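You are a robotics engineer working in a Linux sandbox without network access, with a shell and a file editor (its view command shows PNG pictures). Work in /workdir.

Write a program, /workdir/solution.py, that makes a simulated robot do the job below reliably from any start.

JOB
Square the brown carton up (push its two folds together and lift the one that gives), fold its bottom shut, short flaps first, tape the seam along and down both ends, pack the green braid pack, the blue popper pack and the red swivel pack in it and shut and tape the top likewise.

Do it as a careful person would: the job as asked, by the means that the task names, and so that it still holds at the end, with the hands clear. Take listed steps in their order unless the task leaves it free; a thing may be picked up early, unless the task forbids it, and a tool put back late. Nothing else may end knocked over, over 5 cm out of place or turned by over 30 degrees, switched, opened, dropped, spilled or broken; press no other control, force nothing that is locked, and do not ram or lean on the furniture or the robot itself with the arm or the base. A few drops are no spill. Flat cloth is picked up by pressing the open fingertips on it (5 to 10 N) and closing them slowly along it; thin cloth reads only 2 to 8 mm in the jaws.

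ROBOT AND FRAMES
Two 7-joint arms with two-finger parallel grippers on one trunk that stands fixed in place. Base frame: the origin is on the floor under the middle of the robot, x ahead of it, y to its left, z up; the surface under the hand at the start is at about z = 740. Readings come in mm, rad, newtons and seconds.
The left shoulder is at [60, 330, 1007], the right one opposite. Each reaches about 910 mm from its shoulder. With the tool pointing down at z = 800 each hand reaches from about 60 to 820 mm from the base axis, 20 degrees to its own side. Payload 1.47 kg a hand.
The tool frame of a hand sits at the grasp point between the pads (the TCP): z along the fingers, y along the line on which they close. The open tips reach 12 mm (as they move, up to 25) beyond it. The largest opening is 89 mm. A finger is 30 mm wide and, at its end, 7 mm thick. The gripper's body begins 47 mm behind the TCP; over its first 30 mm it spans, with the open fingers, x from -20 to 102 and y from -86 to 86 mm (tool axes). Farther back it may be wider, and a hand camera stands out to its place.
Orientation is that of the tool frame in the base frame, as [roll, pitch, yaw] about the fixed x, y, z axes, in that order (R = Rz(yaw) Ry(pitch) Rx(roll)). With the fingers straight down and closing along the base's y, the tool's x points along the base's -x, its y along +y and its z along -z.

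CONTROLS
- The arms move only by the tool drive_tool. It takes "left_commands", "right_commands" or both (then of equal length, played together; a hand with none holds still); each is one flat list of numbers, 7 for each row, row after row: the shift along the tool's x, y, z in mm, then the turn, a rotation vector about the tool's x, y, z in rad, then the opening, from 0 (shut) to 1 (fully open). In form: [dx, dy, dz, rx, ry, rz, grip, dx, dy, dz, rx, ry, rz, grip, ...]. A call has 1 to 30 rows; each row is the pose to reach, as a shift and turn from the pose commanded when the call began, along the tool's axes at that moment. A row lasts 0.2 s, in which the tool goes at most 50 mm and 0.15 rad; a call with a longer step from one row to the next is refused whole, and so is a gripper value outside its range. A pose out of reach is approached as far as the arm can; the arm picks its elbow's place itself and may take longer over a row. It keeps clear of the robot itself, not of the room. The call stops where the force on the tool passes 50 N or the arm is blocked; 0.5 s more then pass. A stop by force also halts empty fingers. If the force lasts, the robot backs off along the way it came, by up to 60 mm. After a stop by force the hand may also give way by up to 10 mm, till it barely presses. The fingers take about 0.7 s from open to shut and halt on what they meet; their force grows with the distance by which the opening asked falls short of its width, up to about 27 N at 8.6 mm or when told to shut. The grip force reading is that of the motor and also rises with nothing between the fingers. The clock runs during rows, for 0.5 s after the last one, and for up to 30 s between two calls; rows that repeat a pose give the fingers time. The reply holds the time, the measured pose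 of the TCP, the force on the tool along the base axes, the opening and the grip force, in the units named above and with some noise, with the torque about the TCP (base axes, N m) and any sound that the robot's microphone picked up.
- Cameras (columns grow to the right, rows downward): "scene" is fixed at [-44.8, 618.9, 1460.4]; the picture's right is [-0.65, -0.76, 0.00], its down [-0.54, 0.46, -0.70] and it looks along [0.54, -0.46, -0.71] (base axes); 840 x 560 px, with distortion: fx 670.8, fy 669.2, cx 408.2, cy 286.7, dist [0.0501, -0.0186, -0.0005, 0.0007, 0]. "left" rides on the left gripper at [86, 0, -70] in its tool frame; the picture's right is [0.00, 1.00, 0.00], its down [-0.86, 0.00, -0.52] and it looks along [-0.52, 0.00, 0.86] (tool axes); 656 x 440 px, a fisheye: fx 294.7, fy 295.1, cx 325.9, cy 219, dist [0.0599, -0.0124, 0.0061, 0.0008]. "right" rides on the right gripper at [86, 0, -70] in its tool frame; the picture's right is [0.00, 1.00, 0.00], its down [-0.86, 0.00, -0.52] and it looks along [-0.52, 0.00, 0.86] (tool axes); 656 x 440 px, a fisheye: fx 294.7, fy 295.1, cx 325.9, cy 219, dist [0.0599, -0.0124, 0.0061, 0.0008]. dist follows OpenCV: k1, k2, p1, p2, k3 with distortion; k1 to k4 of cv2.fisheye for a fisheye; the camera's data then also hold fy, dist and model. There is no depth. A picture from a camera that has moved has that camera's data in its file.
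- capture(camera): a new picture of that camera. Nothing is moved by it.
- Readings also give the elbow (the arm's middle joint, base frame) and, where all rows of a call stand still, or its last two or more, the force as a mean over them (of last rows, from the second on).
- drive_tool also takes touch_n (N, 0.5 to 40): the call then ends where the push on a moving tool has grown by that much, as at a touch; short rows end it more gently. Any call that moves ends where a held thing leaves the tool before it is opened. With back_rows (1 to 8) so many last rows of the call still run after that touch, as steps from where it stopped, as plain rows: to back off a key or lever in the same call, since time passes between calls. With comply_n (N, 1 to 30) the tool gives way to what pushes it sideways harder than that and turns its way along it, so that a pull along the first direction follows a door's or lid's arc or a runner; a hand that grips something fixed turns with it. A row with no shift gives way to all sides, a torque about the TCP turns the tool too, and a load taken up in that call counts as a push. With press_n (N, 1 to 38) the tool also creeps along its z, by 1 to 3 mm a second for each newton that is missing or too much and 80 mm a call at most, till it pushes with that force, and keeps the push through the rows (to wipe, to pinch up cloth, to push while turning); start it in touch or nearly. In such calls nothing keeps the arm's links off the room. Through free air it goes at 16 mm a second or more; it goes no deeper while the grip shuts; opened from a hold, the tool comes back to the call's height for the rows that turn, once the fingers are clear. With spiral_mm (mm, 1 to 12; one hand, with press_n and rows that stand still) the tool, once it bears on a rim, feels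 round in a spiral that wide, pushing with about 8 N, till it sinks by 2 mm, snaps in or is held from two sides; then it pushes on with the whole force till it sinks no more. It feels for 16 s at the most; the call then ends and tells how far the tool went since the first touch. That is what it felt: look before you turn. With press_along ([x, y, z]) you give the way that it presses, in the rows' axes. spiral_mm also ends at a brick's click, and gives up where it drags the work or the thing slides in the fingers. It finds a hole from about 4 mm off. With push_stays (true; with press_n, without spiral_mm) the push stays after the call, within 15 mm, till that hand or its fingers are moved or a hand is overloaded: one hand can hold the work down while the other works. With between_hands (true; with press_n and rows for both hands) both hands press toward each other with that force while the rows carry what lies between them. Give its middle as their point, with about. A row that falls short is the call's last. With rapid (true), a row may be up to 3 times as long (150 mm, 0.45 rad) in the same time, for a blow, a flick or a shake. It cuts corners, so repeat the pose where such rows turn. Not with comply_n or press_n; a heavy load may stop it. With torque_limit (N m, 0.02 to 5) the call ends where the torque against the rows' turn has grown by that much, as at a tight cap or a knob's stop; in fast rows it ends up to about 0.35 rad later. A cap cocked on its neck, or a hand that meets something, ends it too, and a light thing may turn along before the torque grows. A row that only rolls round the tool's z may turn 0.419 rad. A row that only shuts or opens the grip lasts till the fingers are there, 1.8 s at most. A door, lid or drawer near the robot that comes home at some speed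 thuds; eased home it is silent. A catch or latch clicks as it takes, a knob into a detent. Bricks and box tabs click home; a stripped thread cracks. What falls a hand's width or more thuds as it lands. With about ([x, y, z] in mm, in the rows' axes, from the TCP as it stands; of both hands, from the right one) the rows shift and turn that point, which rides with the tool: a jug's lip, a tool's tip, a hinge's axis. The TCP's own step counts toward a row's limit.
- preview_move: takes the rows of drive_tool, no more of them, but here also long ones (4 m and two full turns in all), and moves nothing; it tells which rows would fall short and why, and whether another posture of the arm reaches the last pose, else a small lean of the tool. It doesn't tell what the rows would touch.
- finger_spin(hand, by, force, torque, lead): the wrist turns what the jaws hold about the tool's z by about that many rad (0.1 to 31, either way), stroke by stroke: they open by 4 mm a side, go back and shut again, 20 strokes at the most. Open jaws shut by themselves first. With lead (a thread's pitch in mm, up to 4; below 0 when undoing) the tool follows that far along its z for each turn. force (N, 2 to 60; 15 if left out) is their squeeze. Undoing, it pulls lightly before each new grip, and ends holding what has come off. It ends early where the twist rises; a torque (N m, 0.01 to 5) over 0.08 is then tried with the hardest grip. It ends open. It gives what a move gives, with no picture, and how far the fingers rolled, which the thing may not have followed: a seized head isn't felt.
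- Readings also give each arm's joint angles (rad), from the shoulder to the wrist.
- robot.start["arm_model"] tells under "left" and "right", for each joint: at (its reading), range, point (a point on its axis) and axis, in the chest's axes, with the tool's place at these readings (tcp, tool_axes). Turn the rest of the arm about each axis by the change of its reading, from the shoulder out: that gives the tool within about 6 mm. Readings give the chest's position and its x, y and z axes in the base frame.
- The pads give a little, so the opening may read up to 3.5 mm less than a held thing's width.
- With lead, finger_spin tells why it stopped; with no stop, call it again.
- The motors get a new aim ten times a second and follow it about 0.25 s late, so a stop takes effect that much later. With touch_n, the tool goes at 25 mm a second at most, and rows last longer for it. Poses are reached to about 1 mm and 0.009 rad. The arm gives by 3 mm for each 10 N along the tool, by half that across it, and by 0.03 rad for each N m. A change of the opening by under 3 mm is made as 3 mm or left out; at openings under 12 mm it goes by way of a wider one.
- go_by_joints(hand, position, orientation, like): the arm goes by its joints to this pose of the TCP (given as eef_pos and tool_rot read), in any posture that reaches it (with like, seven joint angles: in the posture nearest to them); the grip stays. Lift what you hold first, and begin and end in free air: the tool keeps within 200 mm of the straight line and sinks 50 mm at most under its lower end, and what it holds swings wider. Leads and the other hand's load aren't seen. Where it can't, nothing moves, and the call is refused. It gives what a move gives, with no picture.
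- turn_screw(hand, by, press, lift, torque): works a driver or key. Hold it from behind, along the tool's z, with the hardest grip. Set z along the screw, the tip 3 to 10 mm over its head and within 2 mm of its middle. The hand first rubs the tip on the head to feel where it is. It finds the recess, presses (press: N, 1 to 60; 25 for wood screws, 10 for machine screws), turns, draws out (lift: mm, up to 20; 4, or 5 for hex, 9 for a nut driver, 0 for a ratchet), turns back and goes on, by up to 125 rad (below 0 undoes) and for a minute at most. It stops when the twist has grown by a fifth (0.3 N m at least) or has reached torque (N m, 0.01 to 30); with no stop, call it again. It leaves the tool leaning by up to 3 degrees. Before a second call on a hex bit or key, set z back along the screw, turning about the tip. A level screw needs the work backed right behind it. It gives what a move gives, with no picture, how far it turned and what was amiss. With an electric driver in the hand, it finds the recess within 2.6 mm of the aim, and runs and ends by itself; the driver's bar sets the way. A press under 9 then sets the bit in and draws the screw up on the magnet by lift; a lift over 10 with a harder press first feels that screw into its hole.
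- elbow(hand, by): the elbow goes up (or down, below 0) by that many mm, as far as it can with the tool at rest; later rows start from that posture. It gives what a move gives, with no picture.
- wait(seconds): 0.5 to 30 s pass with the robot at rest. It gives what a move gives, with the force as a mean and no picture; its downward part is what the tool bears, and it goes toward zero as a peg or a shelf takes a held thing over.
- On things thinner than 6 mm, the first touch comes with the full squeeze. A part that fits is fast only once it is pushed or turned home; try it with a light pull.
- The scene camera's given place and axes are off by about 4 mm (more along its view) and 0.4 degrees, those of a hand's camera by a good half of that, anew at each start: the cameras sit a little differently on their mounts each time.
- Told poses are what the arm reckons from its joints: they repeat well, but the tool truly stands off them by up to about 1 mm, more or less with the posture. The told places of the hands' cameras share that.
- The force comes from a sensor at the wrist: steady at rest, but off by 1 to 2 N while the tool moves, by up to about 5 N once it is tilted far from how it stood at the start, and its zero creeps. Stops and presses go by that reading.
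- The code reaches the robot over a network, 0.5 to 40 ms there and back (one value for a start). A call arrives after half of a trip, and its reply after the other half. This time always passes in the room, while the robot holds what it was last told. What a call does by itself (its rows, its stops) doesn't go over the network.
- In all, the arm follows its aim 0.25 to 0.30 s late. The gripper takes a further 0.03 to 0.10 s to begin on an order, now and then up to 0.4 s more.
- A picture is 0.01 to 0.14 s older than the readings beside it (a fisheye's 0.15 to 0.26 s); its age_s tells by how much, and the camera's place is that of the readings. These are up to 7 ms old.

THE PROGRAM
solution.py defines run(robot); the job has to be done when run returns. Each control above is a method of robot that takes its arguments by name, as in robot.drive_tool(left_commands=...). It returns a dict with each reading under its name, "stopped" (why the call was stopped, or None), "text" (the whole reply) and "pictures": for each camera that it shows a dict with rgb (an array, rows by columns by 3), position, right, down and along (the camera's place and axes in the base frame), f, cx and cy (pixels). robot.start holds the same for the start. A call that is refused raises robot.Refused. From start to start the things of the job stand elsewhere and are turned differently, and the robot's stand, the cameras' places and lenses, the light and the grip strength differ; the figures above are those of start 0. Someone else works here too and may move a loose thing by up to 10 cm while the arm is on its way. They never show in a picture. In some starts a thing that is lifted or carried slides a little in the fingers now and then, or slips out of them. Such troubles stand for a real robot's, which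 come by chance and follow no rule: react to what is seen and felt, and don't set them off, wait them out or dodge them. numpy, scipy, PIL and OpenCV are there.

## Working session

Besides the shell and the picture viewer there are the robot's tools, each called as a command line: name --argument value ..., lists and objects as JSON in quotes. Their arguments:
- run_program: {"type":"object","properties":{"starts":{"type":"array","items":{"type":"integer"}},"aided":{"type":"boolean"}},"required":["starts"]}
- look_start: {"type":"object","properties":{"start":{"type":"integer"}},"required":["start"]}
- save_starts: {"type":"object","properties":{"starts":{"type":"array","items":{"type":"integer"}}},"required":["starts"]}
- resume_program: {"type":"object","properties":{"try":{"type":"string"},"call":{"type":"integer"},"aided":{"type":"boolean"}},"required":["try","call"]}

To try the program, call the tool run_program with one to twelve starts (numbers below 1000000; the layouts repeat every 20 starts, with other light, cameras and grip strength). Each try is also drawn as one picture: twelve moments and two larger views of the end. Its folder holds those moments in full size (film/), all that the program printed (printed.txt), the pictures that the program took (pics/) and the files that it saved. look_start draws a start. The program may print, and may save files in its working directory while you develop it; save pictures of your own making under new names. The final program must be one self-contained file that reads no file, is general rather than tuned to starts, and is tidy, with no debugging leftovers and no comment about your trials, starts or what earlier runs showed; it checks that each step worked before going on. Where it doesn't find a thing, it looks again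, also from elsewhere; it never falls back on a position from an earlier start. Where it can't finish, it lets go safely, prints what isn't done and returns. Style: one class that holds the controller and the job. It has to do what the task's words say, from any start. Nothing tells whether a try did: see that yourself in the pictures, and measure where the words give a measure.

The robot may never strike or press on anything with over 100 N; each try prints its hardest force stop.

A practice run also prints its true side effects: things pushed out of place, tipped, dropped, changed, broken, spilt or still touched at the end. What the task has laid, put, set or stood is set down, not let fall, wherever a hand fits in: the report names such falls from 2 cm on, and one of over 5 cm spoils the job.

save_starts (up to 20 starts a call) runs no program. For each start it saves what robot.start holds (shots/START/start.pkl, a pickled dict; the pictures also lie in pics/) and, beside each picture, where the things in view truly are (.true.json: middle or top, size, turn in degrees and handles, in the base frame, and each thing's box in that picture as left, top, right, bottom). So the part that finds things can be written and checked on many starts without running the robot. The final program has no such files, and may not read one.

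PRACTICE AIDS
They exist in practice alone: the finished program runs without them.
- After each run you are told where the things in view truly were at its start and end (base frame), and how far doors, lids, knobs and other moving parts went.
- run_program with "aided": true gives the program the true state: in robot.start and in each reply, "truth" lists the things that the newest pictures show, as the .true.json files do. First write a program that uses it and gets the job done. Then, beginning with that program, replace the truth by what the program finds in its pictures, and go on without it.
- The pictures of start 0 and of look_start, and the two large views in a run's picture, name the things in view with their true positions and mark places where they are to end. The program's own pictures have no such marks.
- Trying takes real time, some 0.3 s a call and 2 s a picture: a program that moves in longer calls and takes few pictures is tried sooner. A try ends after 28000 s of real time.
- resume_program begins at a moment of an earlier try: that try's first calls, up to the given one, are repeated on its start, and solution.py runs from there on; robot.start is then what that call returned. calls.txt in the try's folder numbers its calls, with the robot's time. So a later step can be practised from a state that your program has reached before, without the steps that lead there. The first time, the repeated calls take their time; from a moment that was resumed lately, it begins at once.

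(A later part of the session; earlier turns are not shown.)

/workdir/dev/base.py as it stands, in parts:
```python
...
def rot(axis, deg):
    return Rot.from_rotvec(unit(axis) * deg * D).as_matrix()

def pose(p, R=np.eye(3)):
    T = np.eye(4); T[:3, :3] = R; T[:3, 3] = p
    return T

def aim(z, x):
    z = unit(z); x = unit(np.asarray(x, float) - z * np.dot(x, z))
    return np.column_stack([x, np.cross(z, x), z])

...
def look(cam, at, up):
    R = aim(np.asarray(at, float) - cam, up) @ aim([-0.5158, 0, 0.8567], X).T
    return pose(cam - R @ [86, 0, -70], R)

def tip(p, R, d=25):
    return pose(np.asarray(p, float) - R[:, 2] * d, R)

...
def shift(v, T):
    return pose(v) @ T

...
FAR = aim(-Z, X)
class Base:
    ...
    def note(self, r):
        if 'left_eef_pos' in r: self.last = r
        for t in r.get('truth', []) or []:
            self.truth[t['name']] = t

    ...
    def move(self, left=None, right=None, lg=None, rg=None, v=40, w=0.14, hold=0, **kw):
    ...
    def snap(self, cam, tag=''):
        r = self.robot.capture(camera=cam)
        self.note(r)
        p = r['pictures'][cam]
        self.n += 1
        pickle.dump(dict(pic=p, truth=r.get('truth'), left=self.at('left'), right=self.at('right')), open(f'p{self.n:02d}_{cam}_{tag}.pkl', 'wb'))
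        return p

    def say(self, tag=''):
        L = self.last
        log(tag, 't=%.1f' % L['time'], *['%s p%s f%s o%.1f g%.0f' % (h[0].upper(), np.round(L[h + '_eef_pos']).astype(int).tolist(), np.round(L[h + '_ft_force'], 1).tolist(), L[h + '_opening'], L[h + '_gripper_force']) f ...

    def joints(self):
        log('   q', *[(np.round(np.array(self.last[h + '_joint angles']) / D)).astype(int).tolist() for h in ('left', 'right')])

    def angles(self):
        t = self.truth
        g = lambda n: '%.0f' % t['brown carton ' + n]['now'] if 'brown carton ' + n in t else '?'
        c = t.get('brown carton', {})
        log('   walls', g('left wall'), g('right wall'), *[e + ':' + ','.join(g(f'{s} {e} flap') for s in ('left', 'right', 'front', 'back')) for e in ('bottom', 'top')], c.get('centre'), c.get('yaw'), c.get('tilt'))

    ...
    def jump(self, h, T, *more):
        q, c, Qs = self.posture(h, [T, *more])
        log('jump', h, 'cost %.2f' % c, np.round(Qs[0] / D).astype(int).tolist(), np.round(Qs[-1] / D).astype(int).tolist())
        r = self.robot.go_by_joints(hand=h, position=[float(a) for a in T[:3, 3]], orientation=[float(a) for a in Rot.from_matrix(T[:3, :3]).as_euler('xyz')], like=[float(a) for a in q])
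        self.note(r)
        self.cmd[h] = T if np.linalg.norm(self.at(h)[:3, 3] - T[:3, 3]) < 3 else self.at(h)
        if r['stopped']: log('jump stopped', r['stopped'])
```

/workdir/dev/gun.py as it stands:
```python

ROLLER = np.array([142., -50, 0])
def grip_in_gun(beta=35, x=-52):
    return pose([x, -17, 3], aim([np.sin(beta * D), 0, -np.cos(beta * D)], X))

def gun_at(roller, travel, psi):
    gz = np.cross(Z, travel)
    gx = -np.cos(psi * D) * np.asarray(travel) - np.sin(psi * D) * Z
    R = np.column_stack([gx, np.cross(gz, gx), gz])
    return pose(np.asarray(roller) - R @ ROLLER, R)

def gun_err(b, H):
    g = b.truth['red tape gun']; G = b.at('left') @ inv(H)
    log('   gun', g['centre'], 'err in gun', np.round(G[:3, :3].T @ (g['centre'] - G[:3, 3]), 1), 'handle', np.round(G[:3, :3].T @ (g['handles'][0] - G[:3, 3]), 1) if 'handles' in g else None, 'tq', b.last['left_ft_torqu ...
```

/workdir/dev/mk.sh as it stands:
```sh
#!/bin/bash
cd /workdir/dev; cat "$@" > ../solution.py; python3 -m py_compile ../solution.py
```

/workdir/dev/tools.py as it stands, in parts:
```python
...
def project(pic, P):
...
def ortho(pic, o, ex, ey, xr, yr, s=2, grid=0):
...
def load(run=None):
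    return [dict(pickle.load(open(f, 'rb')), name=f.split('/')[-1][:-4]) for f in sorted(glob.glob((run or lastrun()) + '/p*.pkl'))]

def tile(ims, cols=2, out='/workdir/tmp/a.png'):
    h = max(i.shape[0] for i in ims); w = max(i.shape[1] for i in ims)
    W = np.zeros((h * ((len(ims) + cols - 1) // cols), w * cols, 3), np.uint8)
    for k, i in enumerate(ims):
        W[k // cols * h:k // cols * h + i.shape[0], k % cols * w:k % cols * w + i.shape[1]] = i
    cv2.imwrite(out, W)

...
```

resume_program --try "018_start17" --call 167 --aided true

```text
start 17: the program ran to its end; ended at 298 s after 47 calls; force stops 0; side effects: tape gun is still touched; picture: runs/019_start17/film.png
truly, at the start (base frame, mm): brown carton middle [460.0, 193.0, 742.0], turned -82.0 degrees; green braid pack middle [383.0, -242.0, 769.0], turned 54.0 degrees; brown carton inside top [416.0, 188.0, 828.0], turned -82.0 degrees; blue popper pack middle [456.0, -295.0, 770.0], turned 54.0 degrees; red swivel pack middle [529.0, -347.0, 767.0], turned 54.0 degrees; order board middle [456.0, -295.0, 747.0], turned 54.0 degrees; brown carton right bottom flap middle [398.0, -22.0, 745.0], turned to -0.0 degrees (shut 90.0, open 0.0); brown carton left wall middle [455.0, 228.0, 749.0], turned to 2.0 degrees (shut 90.0, open 0.0); brown carton left bottom flap middle [366.0, 216.0, 749.0], turned to 0.0 degrees (shut 90.0, open 0.0); brown carton front bottom flap middle [367.0, 181.0, 742.0], turned to 0.0 degrees (shut 90.0, open 0.0); brown carton right wall middle [487.0, -10.0, 745.0], turned to 2.0 degrees (shut 90.0, open 0.0); brown carton back bottom flap middle [389.0, 13.0, 752.0], turned to 0.0 degrees (shut 90.0, open 0.0); brown carton left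 top flap middle [544.0, 240.0, 749.0], turned to 0.0 degrees (shut 90.0, open 0.0); brown carton back wall middle [482.0, 25.0, 752.0], turned to 178.0 degrees (shut 90.0, open 0.0); brown carton front top flap middle [553.0, 206.0, 742.0], turned to 0.0 degrees (shut 90.0, open 0.0); brown carton back top flap middle [575.0, 38.0, 752.0], turned to 0.0 degrees (shut 90.0, open 0.0)
truly, at the end (base frame, mm): brown carton middle [383.0, 64.0, 876.0], turned -77.0 degrees; green braid pack middle [383.0, -242.0, 769.0], turned 54.0 degrees; brown carton inside top [467.0, 83.0, 921.0], turned -77.0 degrees; blue popper pack middle [456.0, -295.0, 770.0], turned 54.0 degrees; red swivel pack middle [529.0, -347.0, 767.0], turned 54.0 degrees; red tape gun middle [402.0, 448.0, 1214.0], turned -79.0 degrees; brown carton back bottom flap middle [511.0, 87.0, 927.0], turned to 90.1 degrees (shut 90.0, open 0.0); brown carton front bottom flap middle [425.0, 74.0, 927.0], turned to 90.3 degrees (shut 90.0, open 0.0); brown carton left bottom flap middle [449.0, 157.0, 923.0], turned to 90.0 degrees (shut 90.0, open 0.0); brown carton right bottom flap middle [487.0, 4.0, 923.0], turned to 90.0 degrees (shut 90.0, open 0.0); brown carton back wall middle [553.0, 96.0, 876.0], turned to 92.1 degrees (shut 90.0, open 0.0); brown carton left wall middle [441.0, 199.0, 876.0], turned to 87.9 degrees (shut 90.0, open 0.0); brown carton right wall middle [495.0, -39.0, 876.0], turned to 87.9 degrees (shut 90.0, open 0.0); brown carton left top flap middle [441.0, 199.0, 787.0], turned to -0.0 degrees (shut 90.0, open 0.0); brown carton front top flap middle [384.0, 64.0, 783.0], turned to 1.5 degrees (shut 90.0, open 0.0); carton leaflet middle [757.0, 60.0, 873.0], turned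 -90.0 degrees
truly, parts that move: brown carton right bottom flap turns from 90 (shut) to 0 (open) degrees: -0 at the start, -0 to 90 on the way, 90 at the end; brown carton left wall turns from 90 (shut) to 0 (open) degrees: 2 at the start, 2 to 88 on the way, 87.9 at the end; brown carton left bottom flap turns from 90 (shut) to 0 (open) degrees: 0 at the start, 0 to 90 on the way, 90 at the end; brown carton front bottom flap turns from 90 (shut) to 0 (open) degrees: 0 at the start, 0 to 90.3 on the way, 90.3 at the end; brown carton right wall turns from 90 (shut) to 0 (open) degrees: 2 at the start, 2 to 88 on the way, 87.9 at the end; brown carton back bottom flap turns from 90 (shut) to 0 (open) degrees: 0 at the start, 0 to 90.1 on the way, 90.1 at the end; brown carton left top flap turns from 90 (shut) to 0 (open) degrees: 0 at the start, 0 to 0 on the way, -0 at the end; brown carton back wall turns from 90 (shut) to 0 (open) degrees: 178 at the start, 92 to 178 on the way, 92.1 at the end
```

```bash
cd /workdir/dev; ./lg; python3 - <<'EOF'
from tools import *
ps=load()
s=ps[2]['pic']; u,v=project(s,[468,100,900]).astype(int)
tile([cv2.resize(s['rgb'][v-73:v+74,u-109:u+110,::-1],(656,440),interpolation=cv2.INTER_CUBIC), ps[1]['pic']['rgb'][...,::-1]])
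EOF
```

```text
 t=241.7 L p[411, 381, 1246] f[-0.1, 0.0, -3.6] o22.0 g27 R p[484, 20, 954] f[-0.5, 0.2, 10.4] o58.3 g2
   walls 88 88 bottom:90,90,90,90 top:-0,-0,1,? [383.0, 75.0, 876.0] -79.0 90
   q [30, -96, -72, 171, -78, 28, -115] [31, 9, -1, 113, 37, 52, 87]
140 [ 0.1  0.3 -0.1] [ -0.3 141.1 -12.3]
137 [-0.1  0.2  0.1] [ -0.2 137.3 -12.4]
135 [0.3 2.2 0.9] [  0.3 137.2 -13.2]
134 [0.4 2.7 0.9] [  0.4 137.1 -13.2]
  > heard: rip
133 [0.2 4.  1.2] [  0.2 136.5 -13.7]
132 [0.3 4.7 1.2] [  0.5 136.6 -13.8]
131 [-0.1  5.8  1.9] [  0.4 136.3 -13.7]
130 [0.1 6.1 1.7] [  0.2 135.7 -14.4]
128 [-0.   7.6  2.5] [  0.7 134.6 -14.5]
126 [0.1 8.3 2.7] [  1.1 133.5 -14.2]
  > heard: rip
-22 [-0.3  7.   2.5] [  1.3 133.6 -24.2]
-32 [0.3 6.9 2.2] [  1.6 133.7 -34.6]
  > heard: rip
-42 [0.1 7.5 2.7] [  1.5 133.7 -43.9]
-52 [0.4 6.1 2. ] [  1.7 133.6 -54.6]
-62 [-0.1  7.3  2.8] [  1.9 133.8 -64.2]
-72 [-0.7  7.1  2.2] [  2.3 133.4 -75. ]
-82 [0.5 6.3 2. ] [  2.4 133.7 -84.9]
   walls 88 88 bottom:90,90,90,90 top:-0,-0,0,? [384.0, 74.0, 876.0] -79.0 90
45 [0.1 8.  2.2] [  2.6 135.7 -81.6]
52 [-0.9  7.4  3.4] [  2.3 134.9 -80.6]
150 [0.2 0.3 0. ] [  0.5 149.9 -81.9]
170 [-0.1  0.1  0.3] [  0.7 170.2 -81.7]
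190 [-0.2  0.1 -0.1] [  0.9 189.7 -82. ]
  > heard: snap
210 [ 0.   0.  -0.1] [  0.6 210.4 -82.5]
16 [0.2 0.1 0.1] [ 0.4 15.9 16.4]
14 [0.  0.1 0.1] [ 0.5 15.3 14.5]
13 [0.  0.  0.1] [-0.2 15.2 13.2]
12 [0.  0.2 1.1] [ 0.7 14.6 13. ]
11 [0.  0.1 2.4] [ 0.7 14.4 12.9]
  > heard: rip
10 [0.1 0.6 4.6] [ 0.8 14.  12.5]
8 [0.3 0.8 6.5] [ 0.4 13.6 12. ]
  > heard: rip
6 [0.  1.1 8. ] [ 0.2 12.4 11.7]
5 [-0.2  1.2  8.3] [-0.5  2.6 11.3]
  > heard: rip
-5 [0.  0.8 7.5] [-0.2 -7.6 11.6]
-15 [0.2 1.2 8.1] [  0.2 -17.8  11.3]
  > heard: rip
-25 [0.1 1.  7.4] [  0.2 -27.5  11.4]
  > heard: snap
away [ 0.  -0.3 -0.1] [3.000e-01 3.005e+02 1.494e+02]
  > stopped in row 3 (right hand): the held thing left the tool; the commanded pose is now the measured one
   walls 88 88 bottom:90,90,90,90 top:-0,-0,2,? [383.0, 64.0, 876.0] -77.0 90
  > right OOR: row 7 (row 7: the arm is stretched; short by 8.0 mm and 0.052 rad)
   walls 88 88 bottom:90,90,90,90 top:-0,-0,2,? [383.0, 64.0, 876.0] -77.0 90
```

View /workdir/tmp/a.png

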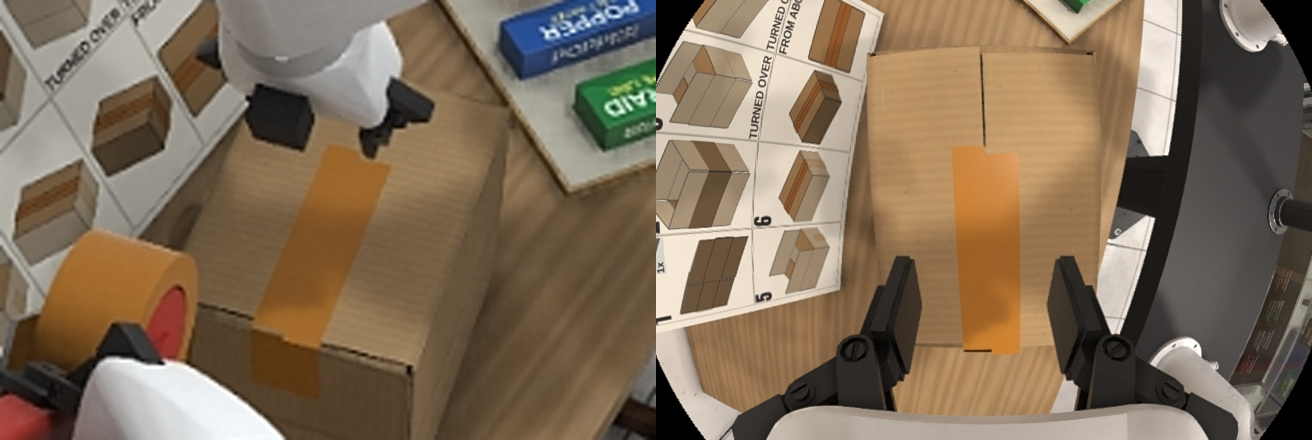

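```bash
cd /workdir/dev; cat > lay.py <<'EOF'
import json, glob, numpy as np
from base import *
def layouts():
    out = []
    for s in range(20):
        T = {}
        for f in glob.glob(f'/workdir/shots/{s}/pics/*.true.json'):
            d = json.load(open(f))
            for t in (d if isinstance(d, list) else d.get('things', d)): T[t['name']] = t
        out.append(T)
    return out
if __name__ == '__main__':
  for s, T in enumerate(layouts()):
    c = T.get('brown carton'); 
    if not c: print(s, 'none'); continue
    Rc = rot(Z, c['yaw'] + 90); fc = np.array(c['centre']) + Rc @ [0, -84.5, 0]
    L = T.get('carton leaflet'); g = T.get('red tape gun'); bd = T.get('order board')
    Rt = rot(Z, L['yaw'] + 90) if L else Rc
    rel = lambda t: (np.round(Rt.T @ (np.array(t['centre']) - fc))[:2].astype(int).tolist(), int(t['yaw'] - (L['yaw'] + 90 if L else c['yaw'] + 90))) if t else None
    print(s, 'flat', fc[:2].round().astype(int), 'yaw', int(c['yaw'] + 90), 'tab', int(L['yaw'] + 90) if L else '?', 'dR %d dL %d' % (np.hypot(fc[0] - 60, fc[1] + 330), np.hypot(fc[0] - 60, fc[1] - 330)), 'leaf', rel(L)[0] if L else None, 'gun', rel(g), 'board', rel(bd))
EOF
python3 lay.py
```

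```text
0 flat [464 268] yaw -15 tab 1 dR 722 dL 408 leaf [291, -93] gun None board ([45, -382], -15)
1 flat [487  98] yaw -6 tab 8 dR 604 dL 486 leaf [304, -29] gun None board ([39, -387], 46)
2 none
3 flat [446  94] yaw -1 tab 2 dR 572 dL 452 leaf [243, 8] gun ([8, 332], 6) board ([17, -312], 85)
4 none
5 flat [491  74] yaw -1 tab ? dR 590 dL 501 leaf None gun None board ([105, -420], -156)
6 flat [450 161] yaw 4 tab -3 dR 626 dL 425 leaf [279, 21] gun None board ([34, -373], -171)
7 none
8 flat [465 200] yaw 0 tab 0 dR 667 dL 425 leaf [290, 0] gun None board ([1, -394], 148)
9 flat [481 101] yaw -12 tab ? dR 603 dL 479 leaf None gun None board ([174, -371], -116)
10 flat [445  61] yaw -26 tab ? dR 548 dL 469 leaf None gun ([-123, 387], 16) board ([144, -325], -65)
11 flat [576 248] yaw 4 tab ? dR 774 dL 522 leaf None gun ([26, 327], -4) board ([1, -360], -12)
12 flat [411 131] yaw -4 tab 0 dR 579 dL 403 leaf [294, 19] gun None board ([14, -367], -114)
13 flat [486 112] yaw 6 tab -1 dR 613 dL 478 leaf [269, -24] gun None board ([-11, -395], 116)
14 flat [615 200] yaw 0 tab ? dR 767 dL 569 leaf None gun ([10, 350], 10) board ([-18, -398], -8)
15 flat [486  60] yaw 0 tab ? dR 577 dL 504 leaf None gun None board ([36, -376], 8)
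16 none
17 flat [472 109] yaw 8 tab ? dR 602 dL 467 leaf None gun None board ([-72, -398], 46)
18 none
19 flat [501 198] yaw 13 tab ? dR 687 dL 460 leaf None gun None board ([-39, -381], -71)
```

```bash
cd /workdir/dev; python3 - <<'EOF'
from tools import *
ims=[]
for s in range(20):
    st=pickle.load(open(f'/workdir/shots/{s}/start.pkl','rb'))
    best=np.zeros((300,390,3),np.uint8)
    acc=None
    for cam in ('scene',):
        p=st['pictures'][cam]
        im=ortho(p,[0,0,745],-Y,-X,(-750,550),(-1100,-100),s=.3)
    for y in (330,-330): cv2.circle(im,(int((750-y)*.3),299),5,(0,0,255),-1)
    cv2.ellipse(im,(int((750+330)*.3),int((1100-60)*.3)),(int(712*.3),)*2,0,0,360,(0,255,0),1)
    cv2.putText(im,str(s),(4,16),0,.6,(0,255,255),2); ims.append(im)
tile(ims,4)
EOF
```

```text
(no output)
```

View /workdir/tmp/a.png

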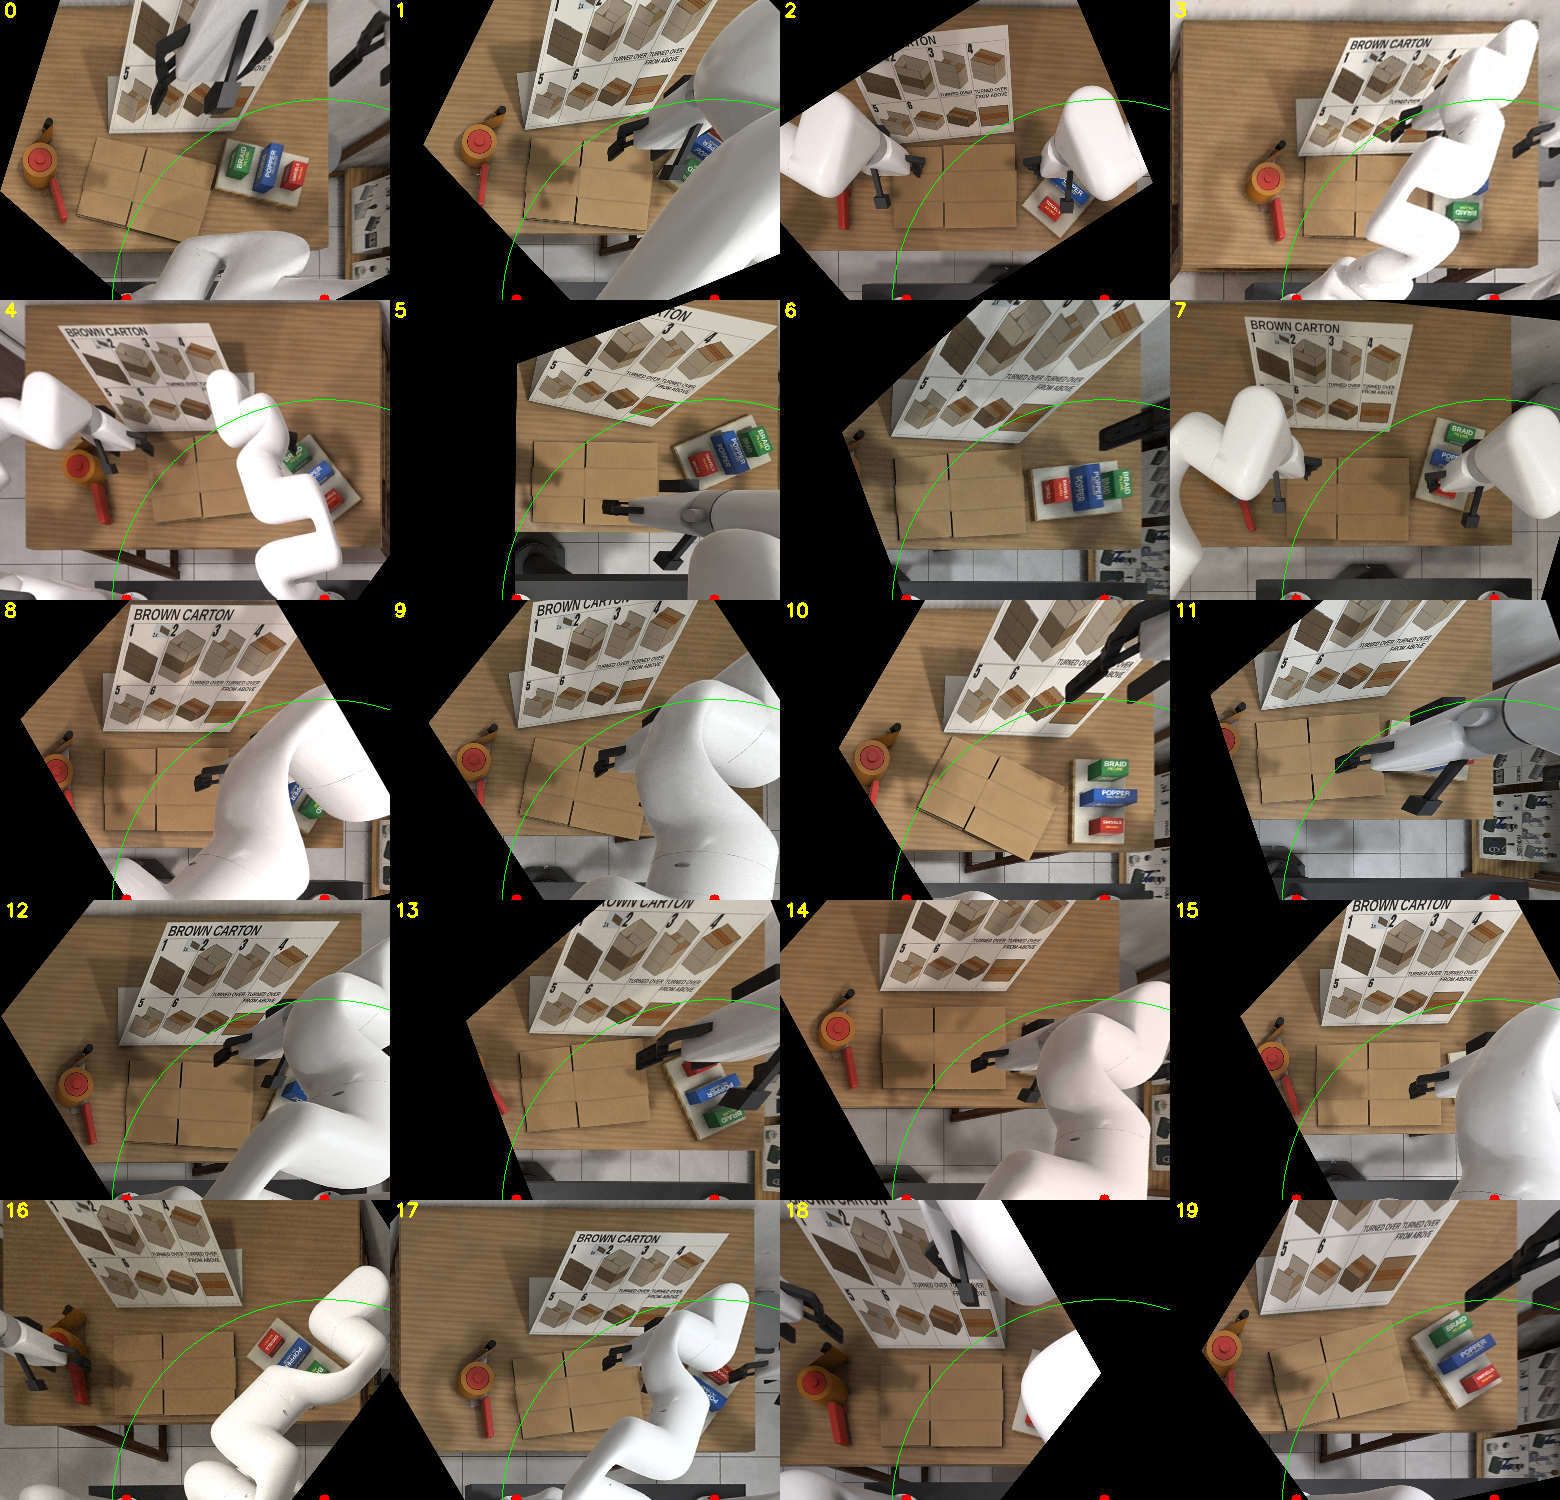

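```bash
cd /workdir/dev; cat > e11.py <<'EOF'

def run(robot):
    b = Base(robot)
    C = pose([478, 88.5, 922.5], rot(Z, 7.3))
    def short(s, a, r, tl=10):
        R = rot(X, -s * tl) @ aim(-Z, s * Y)
        n = np.array([0, s * np.cos(a * D), np.sin(a * D)]); d = np.array([0, -s * np.sin(a * D), np.cos(a * D)])
        p = np.array([0, s * 120, 0]) + r * d + 2 * n
        return C @ tip(p + R[:, 0] * (15 if a < 90 - tl else -15), R)
    both = lambda a, r: dict(left=short(1, a, r), right=short(-1, a, r))
    for top, w in ((108, 0), (116, 0), (116, 10), (138, 0), (138, 5), (138, 25)):
        b.move(**both(90, 44), v=8); b.move(**both(top, 48), v=8); b.angles()
        if w: b.note(robot.wait(seconds=w))
        b.say(w)
        b.move(**both(90, 44), v=8); b.move(**both(50, 70), v=8, hold=3); b.angles()
    b.note(robot.wait(seconds=10)); b.angles()
    # side view of the right gripper for its outline
    b.move(left=shift([0, 150, 120], b.cmd['left']), right=shift([0, -100, 120], b.cmd['right']))
    b.move(right=pose([520, -60, 1150], aim(-Z, -Y)))
    b.jump('left', look(np.array([520, 280, 1210.]), [520, -60, 1210], Z))
    for g in (0, .55, 1):
        b.move(rg=g, hold=2); b.snap('left')
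    b.move(right=pose([520, -60, 1150], FAR)); b.snap('left')
    b.move(rg=0, hold=2); b.snap('left')
EOF
./mk.sh base.py gun.py e11.py
```

```text
(no output)
```

resume_program --try "013_start17" --call 67 --aided true

```text
start 17: the program crashed; ended at 211 s after 31 calls; force stops 0; side effects: none; picture: runs/020_start17/film.png
truly, at the start (base frame, mm): brown carton middle [460.0, 193.0, 742.0], turned -82.0 degrees; green braid pack middle [383.0, -242.0, 769.0], turned 54.0 degrees; brown carton inside top [416.0, 188.0, 828.0], turned -82.0 degrees; blue popper pack middle [456.0, -295.0, 770.0], turned 54.0 degrees; red swivel pack middle [529.0, -347.0, 767.0], turned 54.0 degrees; order board middle [456.0, -295.0, 747.0], turned 54.0 degrees; brown carton right bottom flap middle [398.0, -22.0, 745.0], turned to -0.0 degrees (shut 90.0, open 0.0); brown carton left wall middle [455.0, 228.0, 749.0], turned to 2.0 degrees (shut 90.0, open 0.0); brown carton left bottom flap middle [366.0, 216.0, 749.0], turned to 0.0 degrees (shut 90.0, open 0.0); brown carton front bottom flap middle [367.0, 181.0, 742.0], turned to 0.0 degrees (shut 90.0, open 0.0); brown carton right wall middle [487.0, -10.0, 745.0], turned to 2.0 degrees (shut 90.0, open 0.0); brown carton back bottom flap middle [389.0, 13.0, 752.0], turned to 0.0 degrees (shut 90.0, open 0.0); brown carton left top flap middle [544.0, 240.0, 749.0], turned to 0.0 degrees (shut 90.0, open 0.0); brown carton back wall middle [482.0, 25.0, 752.0], turned to 178.0 degrees (shut 90.0, open 0.0); brown carton front top flap middle [553.0, 206.0, 742.0], turned to 0.0 degrees (shut 90.0, open 0.0); brown carton back top flap middle [575.0, 38.0, 752.0], turned to 0.0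 degrees (shut 90.0, open 0.0)
truly, at the end (base frame, mm): brown carton middle [390.0, 79.0, 876.0], turned -82.0 degrees; green braid pack middle [383.0, -242.0, 769.0], turned 54.0 degrees; brown carton inside top [476.0, 91.0, 921.0], turned -82.0 degrees; blue popper pack middle [456.0, -295.0, 770.0], turned 54.0 degrees; red swivel pack middle [529.0, -347.0, 767.0], turned 54.0 degrees; brown carton right bottom flap middle [488.0, 10.0, 929.0], turned to 82.3 degrees (shut 90.0, open 0.0); brown carton left bottom flap middle [464.0, 167.0, 929.0], turned to 82.1 degrees (shut 90.0, open 0.0); brown carton back bottom flap middle [562.0, 98.0, 970.0], turned to 0.0 degrees (shut 90.0, open 0.0); brown carton left wall middle [460.0, 209.0, 876.0], turned to 88.4 degrees (shut 90.0, open 0.0); brown carton front bottom flap middle [390.0, 79.0, 970.0], turned to 0.0 degrees (shut 90.0, open 0.0); brown carton right wall middle [493.0, -32.0, 876.0], turned to 88.4 degrees (shut 90.0, open 0.0); brown carton back wall middle [562.0, 98.0, 876.0], turned to 91.6 degrees (shut 90.0, open 0.0); brown carton left top flap middle [460.0, 209.0, 787.0], turned to -0.0 degrees (shut 90.0, open 0.0); brown carton right top flap middle [493.0, -32.0, 787.0], turned to -0.0 degrees (shut 90.0, open 0.0); red tape gun middle [460.0, 447.0, 769.0], turned 7.0 degrees; brown carton back top flap middle [562.0, 98.0, 783.0], turned to 0.7 degrees (shut 90.0, open 0.0)
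truly, parts that move: brown carton right bottom flap turns from 90 (shut) to 0 (open) degrees: -0 at the start, -0 to 136.3 on the way, 82.3 at the end; brown carton left wall turns from 90 (shut) to 0 (open) degrees: 2 at the start, 2 to 88.7 on the way, 88.4 at the end; brown carton left bottom flap turns from 90 (shut) to 0 (open) degrees: 0 at the start, 0 to 135.6 on the way, 82.1 at the end; brown carton front bottom flap turns from 90 (shut) to 0 (open) degrees: 0 at the start, 0 to 0 on the way, 0 at the end; brown carton right wall turns from 90 (shut) to 0 (open) degrees: 2 at the start, 2 to 88.7 on the way, 88.4 at the end; brown carton back bottom flap turns from 90 (shut) to 0 (open) degrees: 0 at the start, 0 to 0 on the way, 0 at the end; brown carton left top flap turns from 90 (shut) to 0 (open) degrees: 0 at the start, 0 to 0 on the way, -0 at the end; brown carton back wall turns from 90 (shut) to 0 (open) degrees: 178 at the start, 91.3 to 178 on the way, 91.6 at the end
Traceback (most recent call last):
  File "solution.py", line 238, in run
    b.jump('left', look(np.array([520, 280, 1210.]), [520, -60, 1210], Z))
    ~~~~~~^^^^^^^^^^^^^^^^^^^^^^^^^^^^^^^^^^^^^^^^^^^^^^^^^^^^^^^^^^^^^^^^
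  File "solution.py", line 201, in jump
    r = self.robot.go_by_joints(hand=h, position=[float(a) for a in T[:3, 3]], orientation=[float(a) for a in Rot.from_matrix(T[:3, :3]).as_euler('xyz')], like=[float(a) for a in q])
Refused: it found no way there; nothing moved
```

```bash
cd /workdir/dev; ./lg; python3 - <<'EOF'
from tools import *
ps=load()
ims=[]
for k in (0,1,2,4):
    T=ps[k]['right']
    ex = T[:3,1] if k<3 else T[:3,0]
    ims.append(ortho(ps[k]['pic'],T[:3,3],ex,T[:3,2],(-120,120),(-260,40),s=2.4,grid=20))
tile(ims,2)
EOF
```

```text
   walls 89 89 bottom:106,106,0,0 top:-0,-0,0,1 [392.0, 78.0, 876.0] -82.0 90
0 t=115.1 L p[470, 150, 938] f[0.5, 1.1, 4.8] o0.0 g22 R p[487, 25, 938] f[0.2, -0.7, 4.2] o0.0 g22
   walls 89 89 bottom:53,53,0,0 top:-0,-0,1,0 [391.0, 78.0, 876.0] -82.0 90
   walls 89 89 bottom:113,113,0,0 top:-0,-0,0,0 [392.0, 79.0, 876.0] -82.0 90
0 t=121.1 L p[470, 152, 932] f[0.0, 0.4, 5.1] o0.0 g22 R p[487, 24, 932] f[0.6, 0.0, 4.5] o0.0 g22
   walls 89 89 bottom:58,58,0,0 top:-0,-0,1,0 [391.0, 78.0, 876.0] -82.0 90
   walls 88 88 bottom:113,114,0,0 top:-0,-0,1,-0 [391.0, 79.0, 876.0] -82.0 90
10 t=137.9 L p[469, 152, 931] f[0.1, 0.3, 4.5] o0.0 g22 R p[486, 24, 931] f[1.1, 0.6, 3.3] o0.0 g22
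   walls 88 88 bottom:68,68,0,0 top:-0,-0,1,-0 [391.0, 79.0, 876.0] -82.0 90
   walls 89 89 bottom:135,135,0,0 top:-0,-0,1,0 [391.0, 79.0, 876.0] -82.0 90
0 t=144.6 L p[469, 163, 916] f[0.8, -1.1, 4.3] o0.0 g22 R p[487, 15, 916] f[-0.3, 1.5, 3.6] o0.0 g22
   walls 89 89 bottom:73,73,0,0 top:-0,-0,1,0 [390.0, 79.0, 876.0] -82.0 90
   walls 89 89 bottom:135,136,0,0 top:-0,-0,1,1 [391.0, 79.0, 876.0] -82.0 90
5 t=158.7 L p[469, 163, 916] f[0.8, -0.8, 3.9] o0.0 g23 R p[488, 13, 915] f[0.2, 1.6, 3.6] o0.0 g22
   walls 88 88 bottom:81,82,0,0 top:-0,-0,1,1 [390.0, 79.0, 876.0] -82.0 90
   walls 88 88 bottom:135,136,0,0 top:-0,-0,1,1 [390.0, 79.0, 876.0] -82.0 90
25 t=192.8 L p[468, 163, 916] f[1.2, -0.6, 3.7] o0.0 g22 R p[488, 14, 916] f[-0.2, 1.8, 3.0] o0.0 g22
   walls 88 88 bottom:82,82,0,0 top:-0,-0,1,1 [390.0, 79.0, 876.0] -82.0 90
   walls 88 88 bottom:82,82,0,0 top:-0,-0,1,1 [390.0, 79.0, 876.0] -82.0 90
jump left cost 0.00 [-17, 13, 6, 123, 105, 118, -129] [-17, 13, 6, 123, 105, 118, -129]
  File "solution.py", line 238, in run
    b.jump('left', look(np.array([520, 280, 1210.]), [520, -60, 1210], Z))
    ~~~~~~^^^^^^^^^^^^^^^^^^^^^^^^^^^^^^^^^^^^^^^^^^^^^^^^^^^^^^^^^^^^^^^^
  File "solution.py", line 201, in jump
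    r = self.robot.go_by_joints(hand=h, position=[float(a) for a in T[:3, 3]], orientation=[float(a) for a in Rot.from_matrix(T[:3, :3]).as_euler('xyz')], like=[float(a) for a in q])
           ~~~~~~~~~~~~^^
Refused: it found no way there; nothing movedTraceback (most recent call last):
  File "<stdin>", line 5, in <module>
IndexError: list index out of range
```

```bash
cd /workdir/dev; cat > e12.py <<'EOF'

def run(robot):
    b = Base(robot)
    b.jump('right', pose([480, -120, 1000], aim(-Z, -Y)))
    b.jump('left', look(np.array([480, 230, 1070.]), [480, -120, 1070], -Z))
    for g in (0, .62, 1):
        b.move(rg=g, hold=2); b.snap('left')
    b.move(right=pose([480, -120, 1000], FAR)); b.snap('left')
    b.move(rg=0, hold=2); b.snap('left')
    # overview pictures for the vision work
    b.move(lg=1, rg=1)
    b.jump('right', pose([420, -250, 1150], FAR))
    b.jump('left', look(np.array([480, 300, 1300.]), [500, 300, 740], X)); b.snap('left'); b.joints()
    b.jump('right', look(np.array([480, -150, 1300.]), [500, -150, 740], X)); b.snap('right'); b.joints()
EOF
./mk.sh base.py gun.py e12.py
```

```text
(no output)
```

run_program --starts '[14]' --aided true

```text
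start 14: the program ran to its end; ended at 28 s after 18 calls; force stops 0; side effects: none; picture: runs/021_start14/film.png
truly, at the start (base frame, mm): brown carton middle [615.0, 285.0, 742.0], turned -90.0 degrees; green braid pack middle [609.0, -109.0, 769.0], turned -8.0 degrees; brown carton inside top [570.0, 285.0, 828.0], turned -90.0 degrees; blue popper pack middle [597.0, -198.0, 770.0], turned -8.0 degrees; red swivel pack middle [585.0, -287.0, 767.0], turned -8.0 degrees; brown carton front bottom flap middle [521.0, 285.0, 742.0], turned to 0.0 degrees (shut 90.0, open 0.0); brown carton left bottom flap middle [525.0, 320.0, 749.0], turned to 0.0 degrees (shut 90.0, open 0.0); brown carton back bottom flap middle [521.0, 115.0, 752.0], turned to 0.0 degrees (shut 90.0, open 0.0); brown carton left wall middle [615.0, 320.0, 749.0], turned to 2.0 degrees (shut 90.0, open 0.0); brown carton right bottom flap middle [525.0, 80.0, 745.0], turned to -0.0 degrees (shut 90.0, open 0.0); brown carton back wall middle [615.0, 115.0, 752.0], turned to 178.0 degrees (shut 90.0, open 0.0); order board middle [597.0, -198.0, 747.0], turned -8.0 degrees; brown carton left top flap middle [705.0, 320.0, 749.0], turned to 0.0 degrees (shut 90.0, open 0.0); brown carton front top flap middle [709.0, 285.0, 742.0], turned to 0.0 degrees (shut 90.0, open 0.0); brown carton back top flap middle [709.0, 115.0, 752.0], turned to 0.0 degrees (shut 90.0, open 0.0); red tape gun middle [625.0, 550.0, 769.0], turned 10.0 degrees
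truly, at the end (base frame, mm): brown carton middle [615.0, 285.0, 742.0], turned -90.0 degrees; green braid pack middle [609.0, -109.0, 769.0], turned -8.0 degrees; brown carton inside top [570.0, 285.0, 828.0], turned -90.0 degrees; blue popper pack middle [597.0, -198.0, 770.0], turned -8.0 degrees; red swivel pack middle [585.0, -287.0, 767.0], turned -8.0 degrees
truly, parts that move: brown carton front bottom flap turns from 90 (shut) to 0 (open) degrees: 0 at the start, 0 to 0 on the way, 0 at the end; brown carton left bottom flap turns from 90 (shut) to 0 (open) degrees: 0 at the start, 0 to 0 on the way, 0 at the end; brown carton back bottom flap turns from 90 (shut) to 0 (open) degrees: 0 at the start, 0 to 0 on the way, 0 at the end; brown carton left wall turns from 90 (shut) to 0 (open) degrees: 2 at the start, 2 to 2 on the way, 2 at the end; brown carton right bottom flap turns from 90 (shut) to 0 (open) degrees: -0 at the start, -0 to -0 on the way, -0 at the end; brown carton back wall turns from 90 (shut) to 0 (open) degrees: 178 at the start, 178 to 178 on the way, 178 at the end; brown carton left top flap turns from 90 (shut) to 0 (open) degrees: 0 at the start, 0 to 0 on the way, 0 at the end; brown carton front top flap turns from 90 (shut) to 0 (open) degrees: 0 at the start, 0 to 0 on the way, 0 at the end
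```

```bash
cd /workdir/dev; ./lg; python3 - <<'EOF'
from tools import *
ps=load()
ims=[]
for k in (0,1,2,4):
    T=ps[k]['right']
    ex = T[:3,1] if k<3 else T[:3,0]
    ims.append(ortho(ps[k]['pic'],T[:3,3],ex,T[:3,2],(-120,120),(-260,40),s=2.2,grid=20))
ims+= [cv2.resize(p['pic']['rgb'][...,::-1],(528,354)) for p in ps[5:7]]
tile(ims,3)
EOF
```

```text
jump right cost 0.00 [55, -1, -28, 113, -1, 68, 117] [55, -1, -28, 113, -1, 68, 117]
jump left cost 0.00 [71, -24, -59, 123, 42, 62, 84] [71, -24, -59, 123, 42, 62, 84]
jump right cost 0.00 [38, -20, -19, 106, -7, 94, 19] [38, -20, -19, 106, -7, 94, 19]
jump left cost 0.00 [65, -52, -30, 124, -45, 78, 40] [65, -52, -30, 124, -45, 78, 40]
   q [65, -52, -30, 124, -45, 78, 39] [37, -20, -19, 106, -6, 93, 19]
jump right cost 0.00 [33, -30, 0, 119, -19, 63, 38] [33, -30, 0, 119, -19, 63, 38]
   q [65, -52, -30, 124, -45, 78, 39] [31, -30, 2, 119, -19, 64, 37]
```

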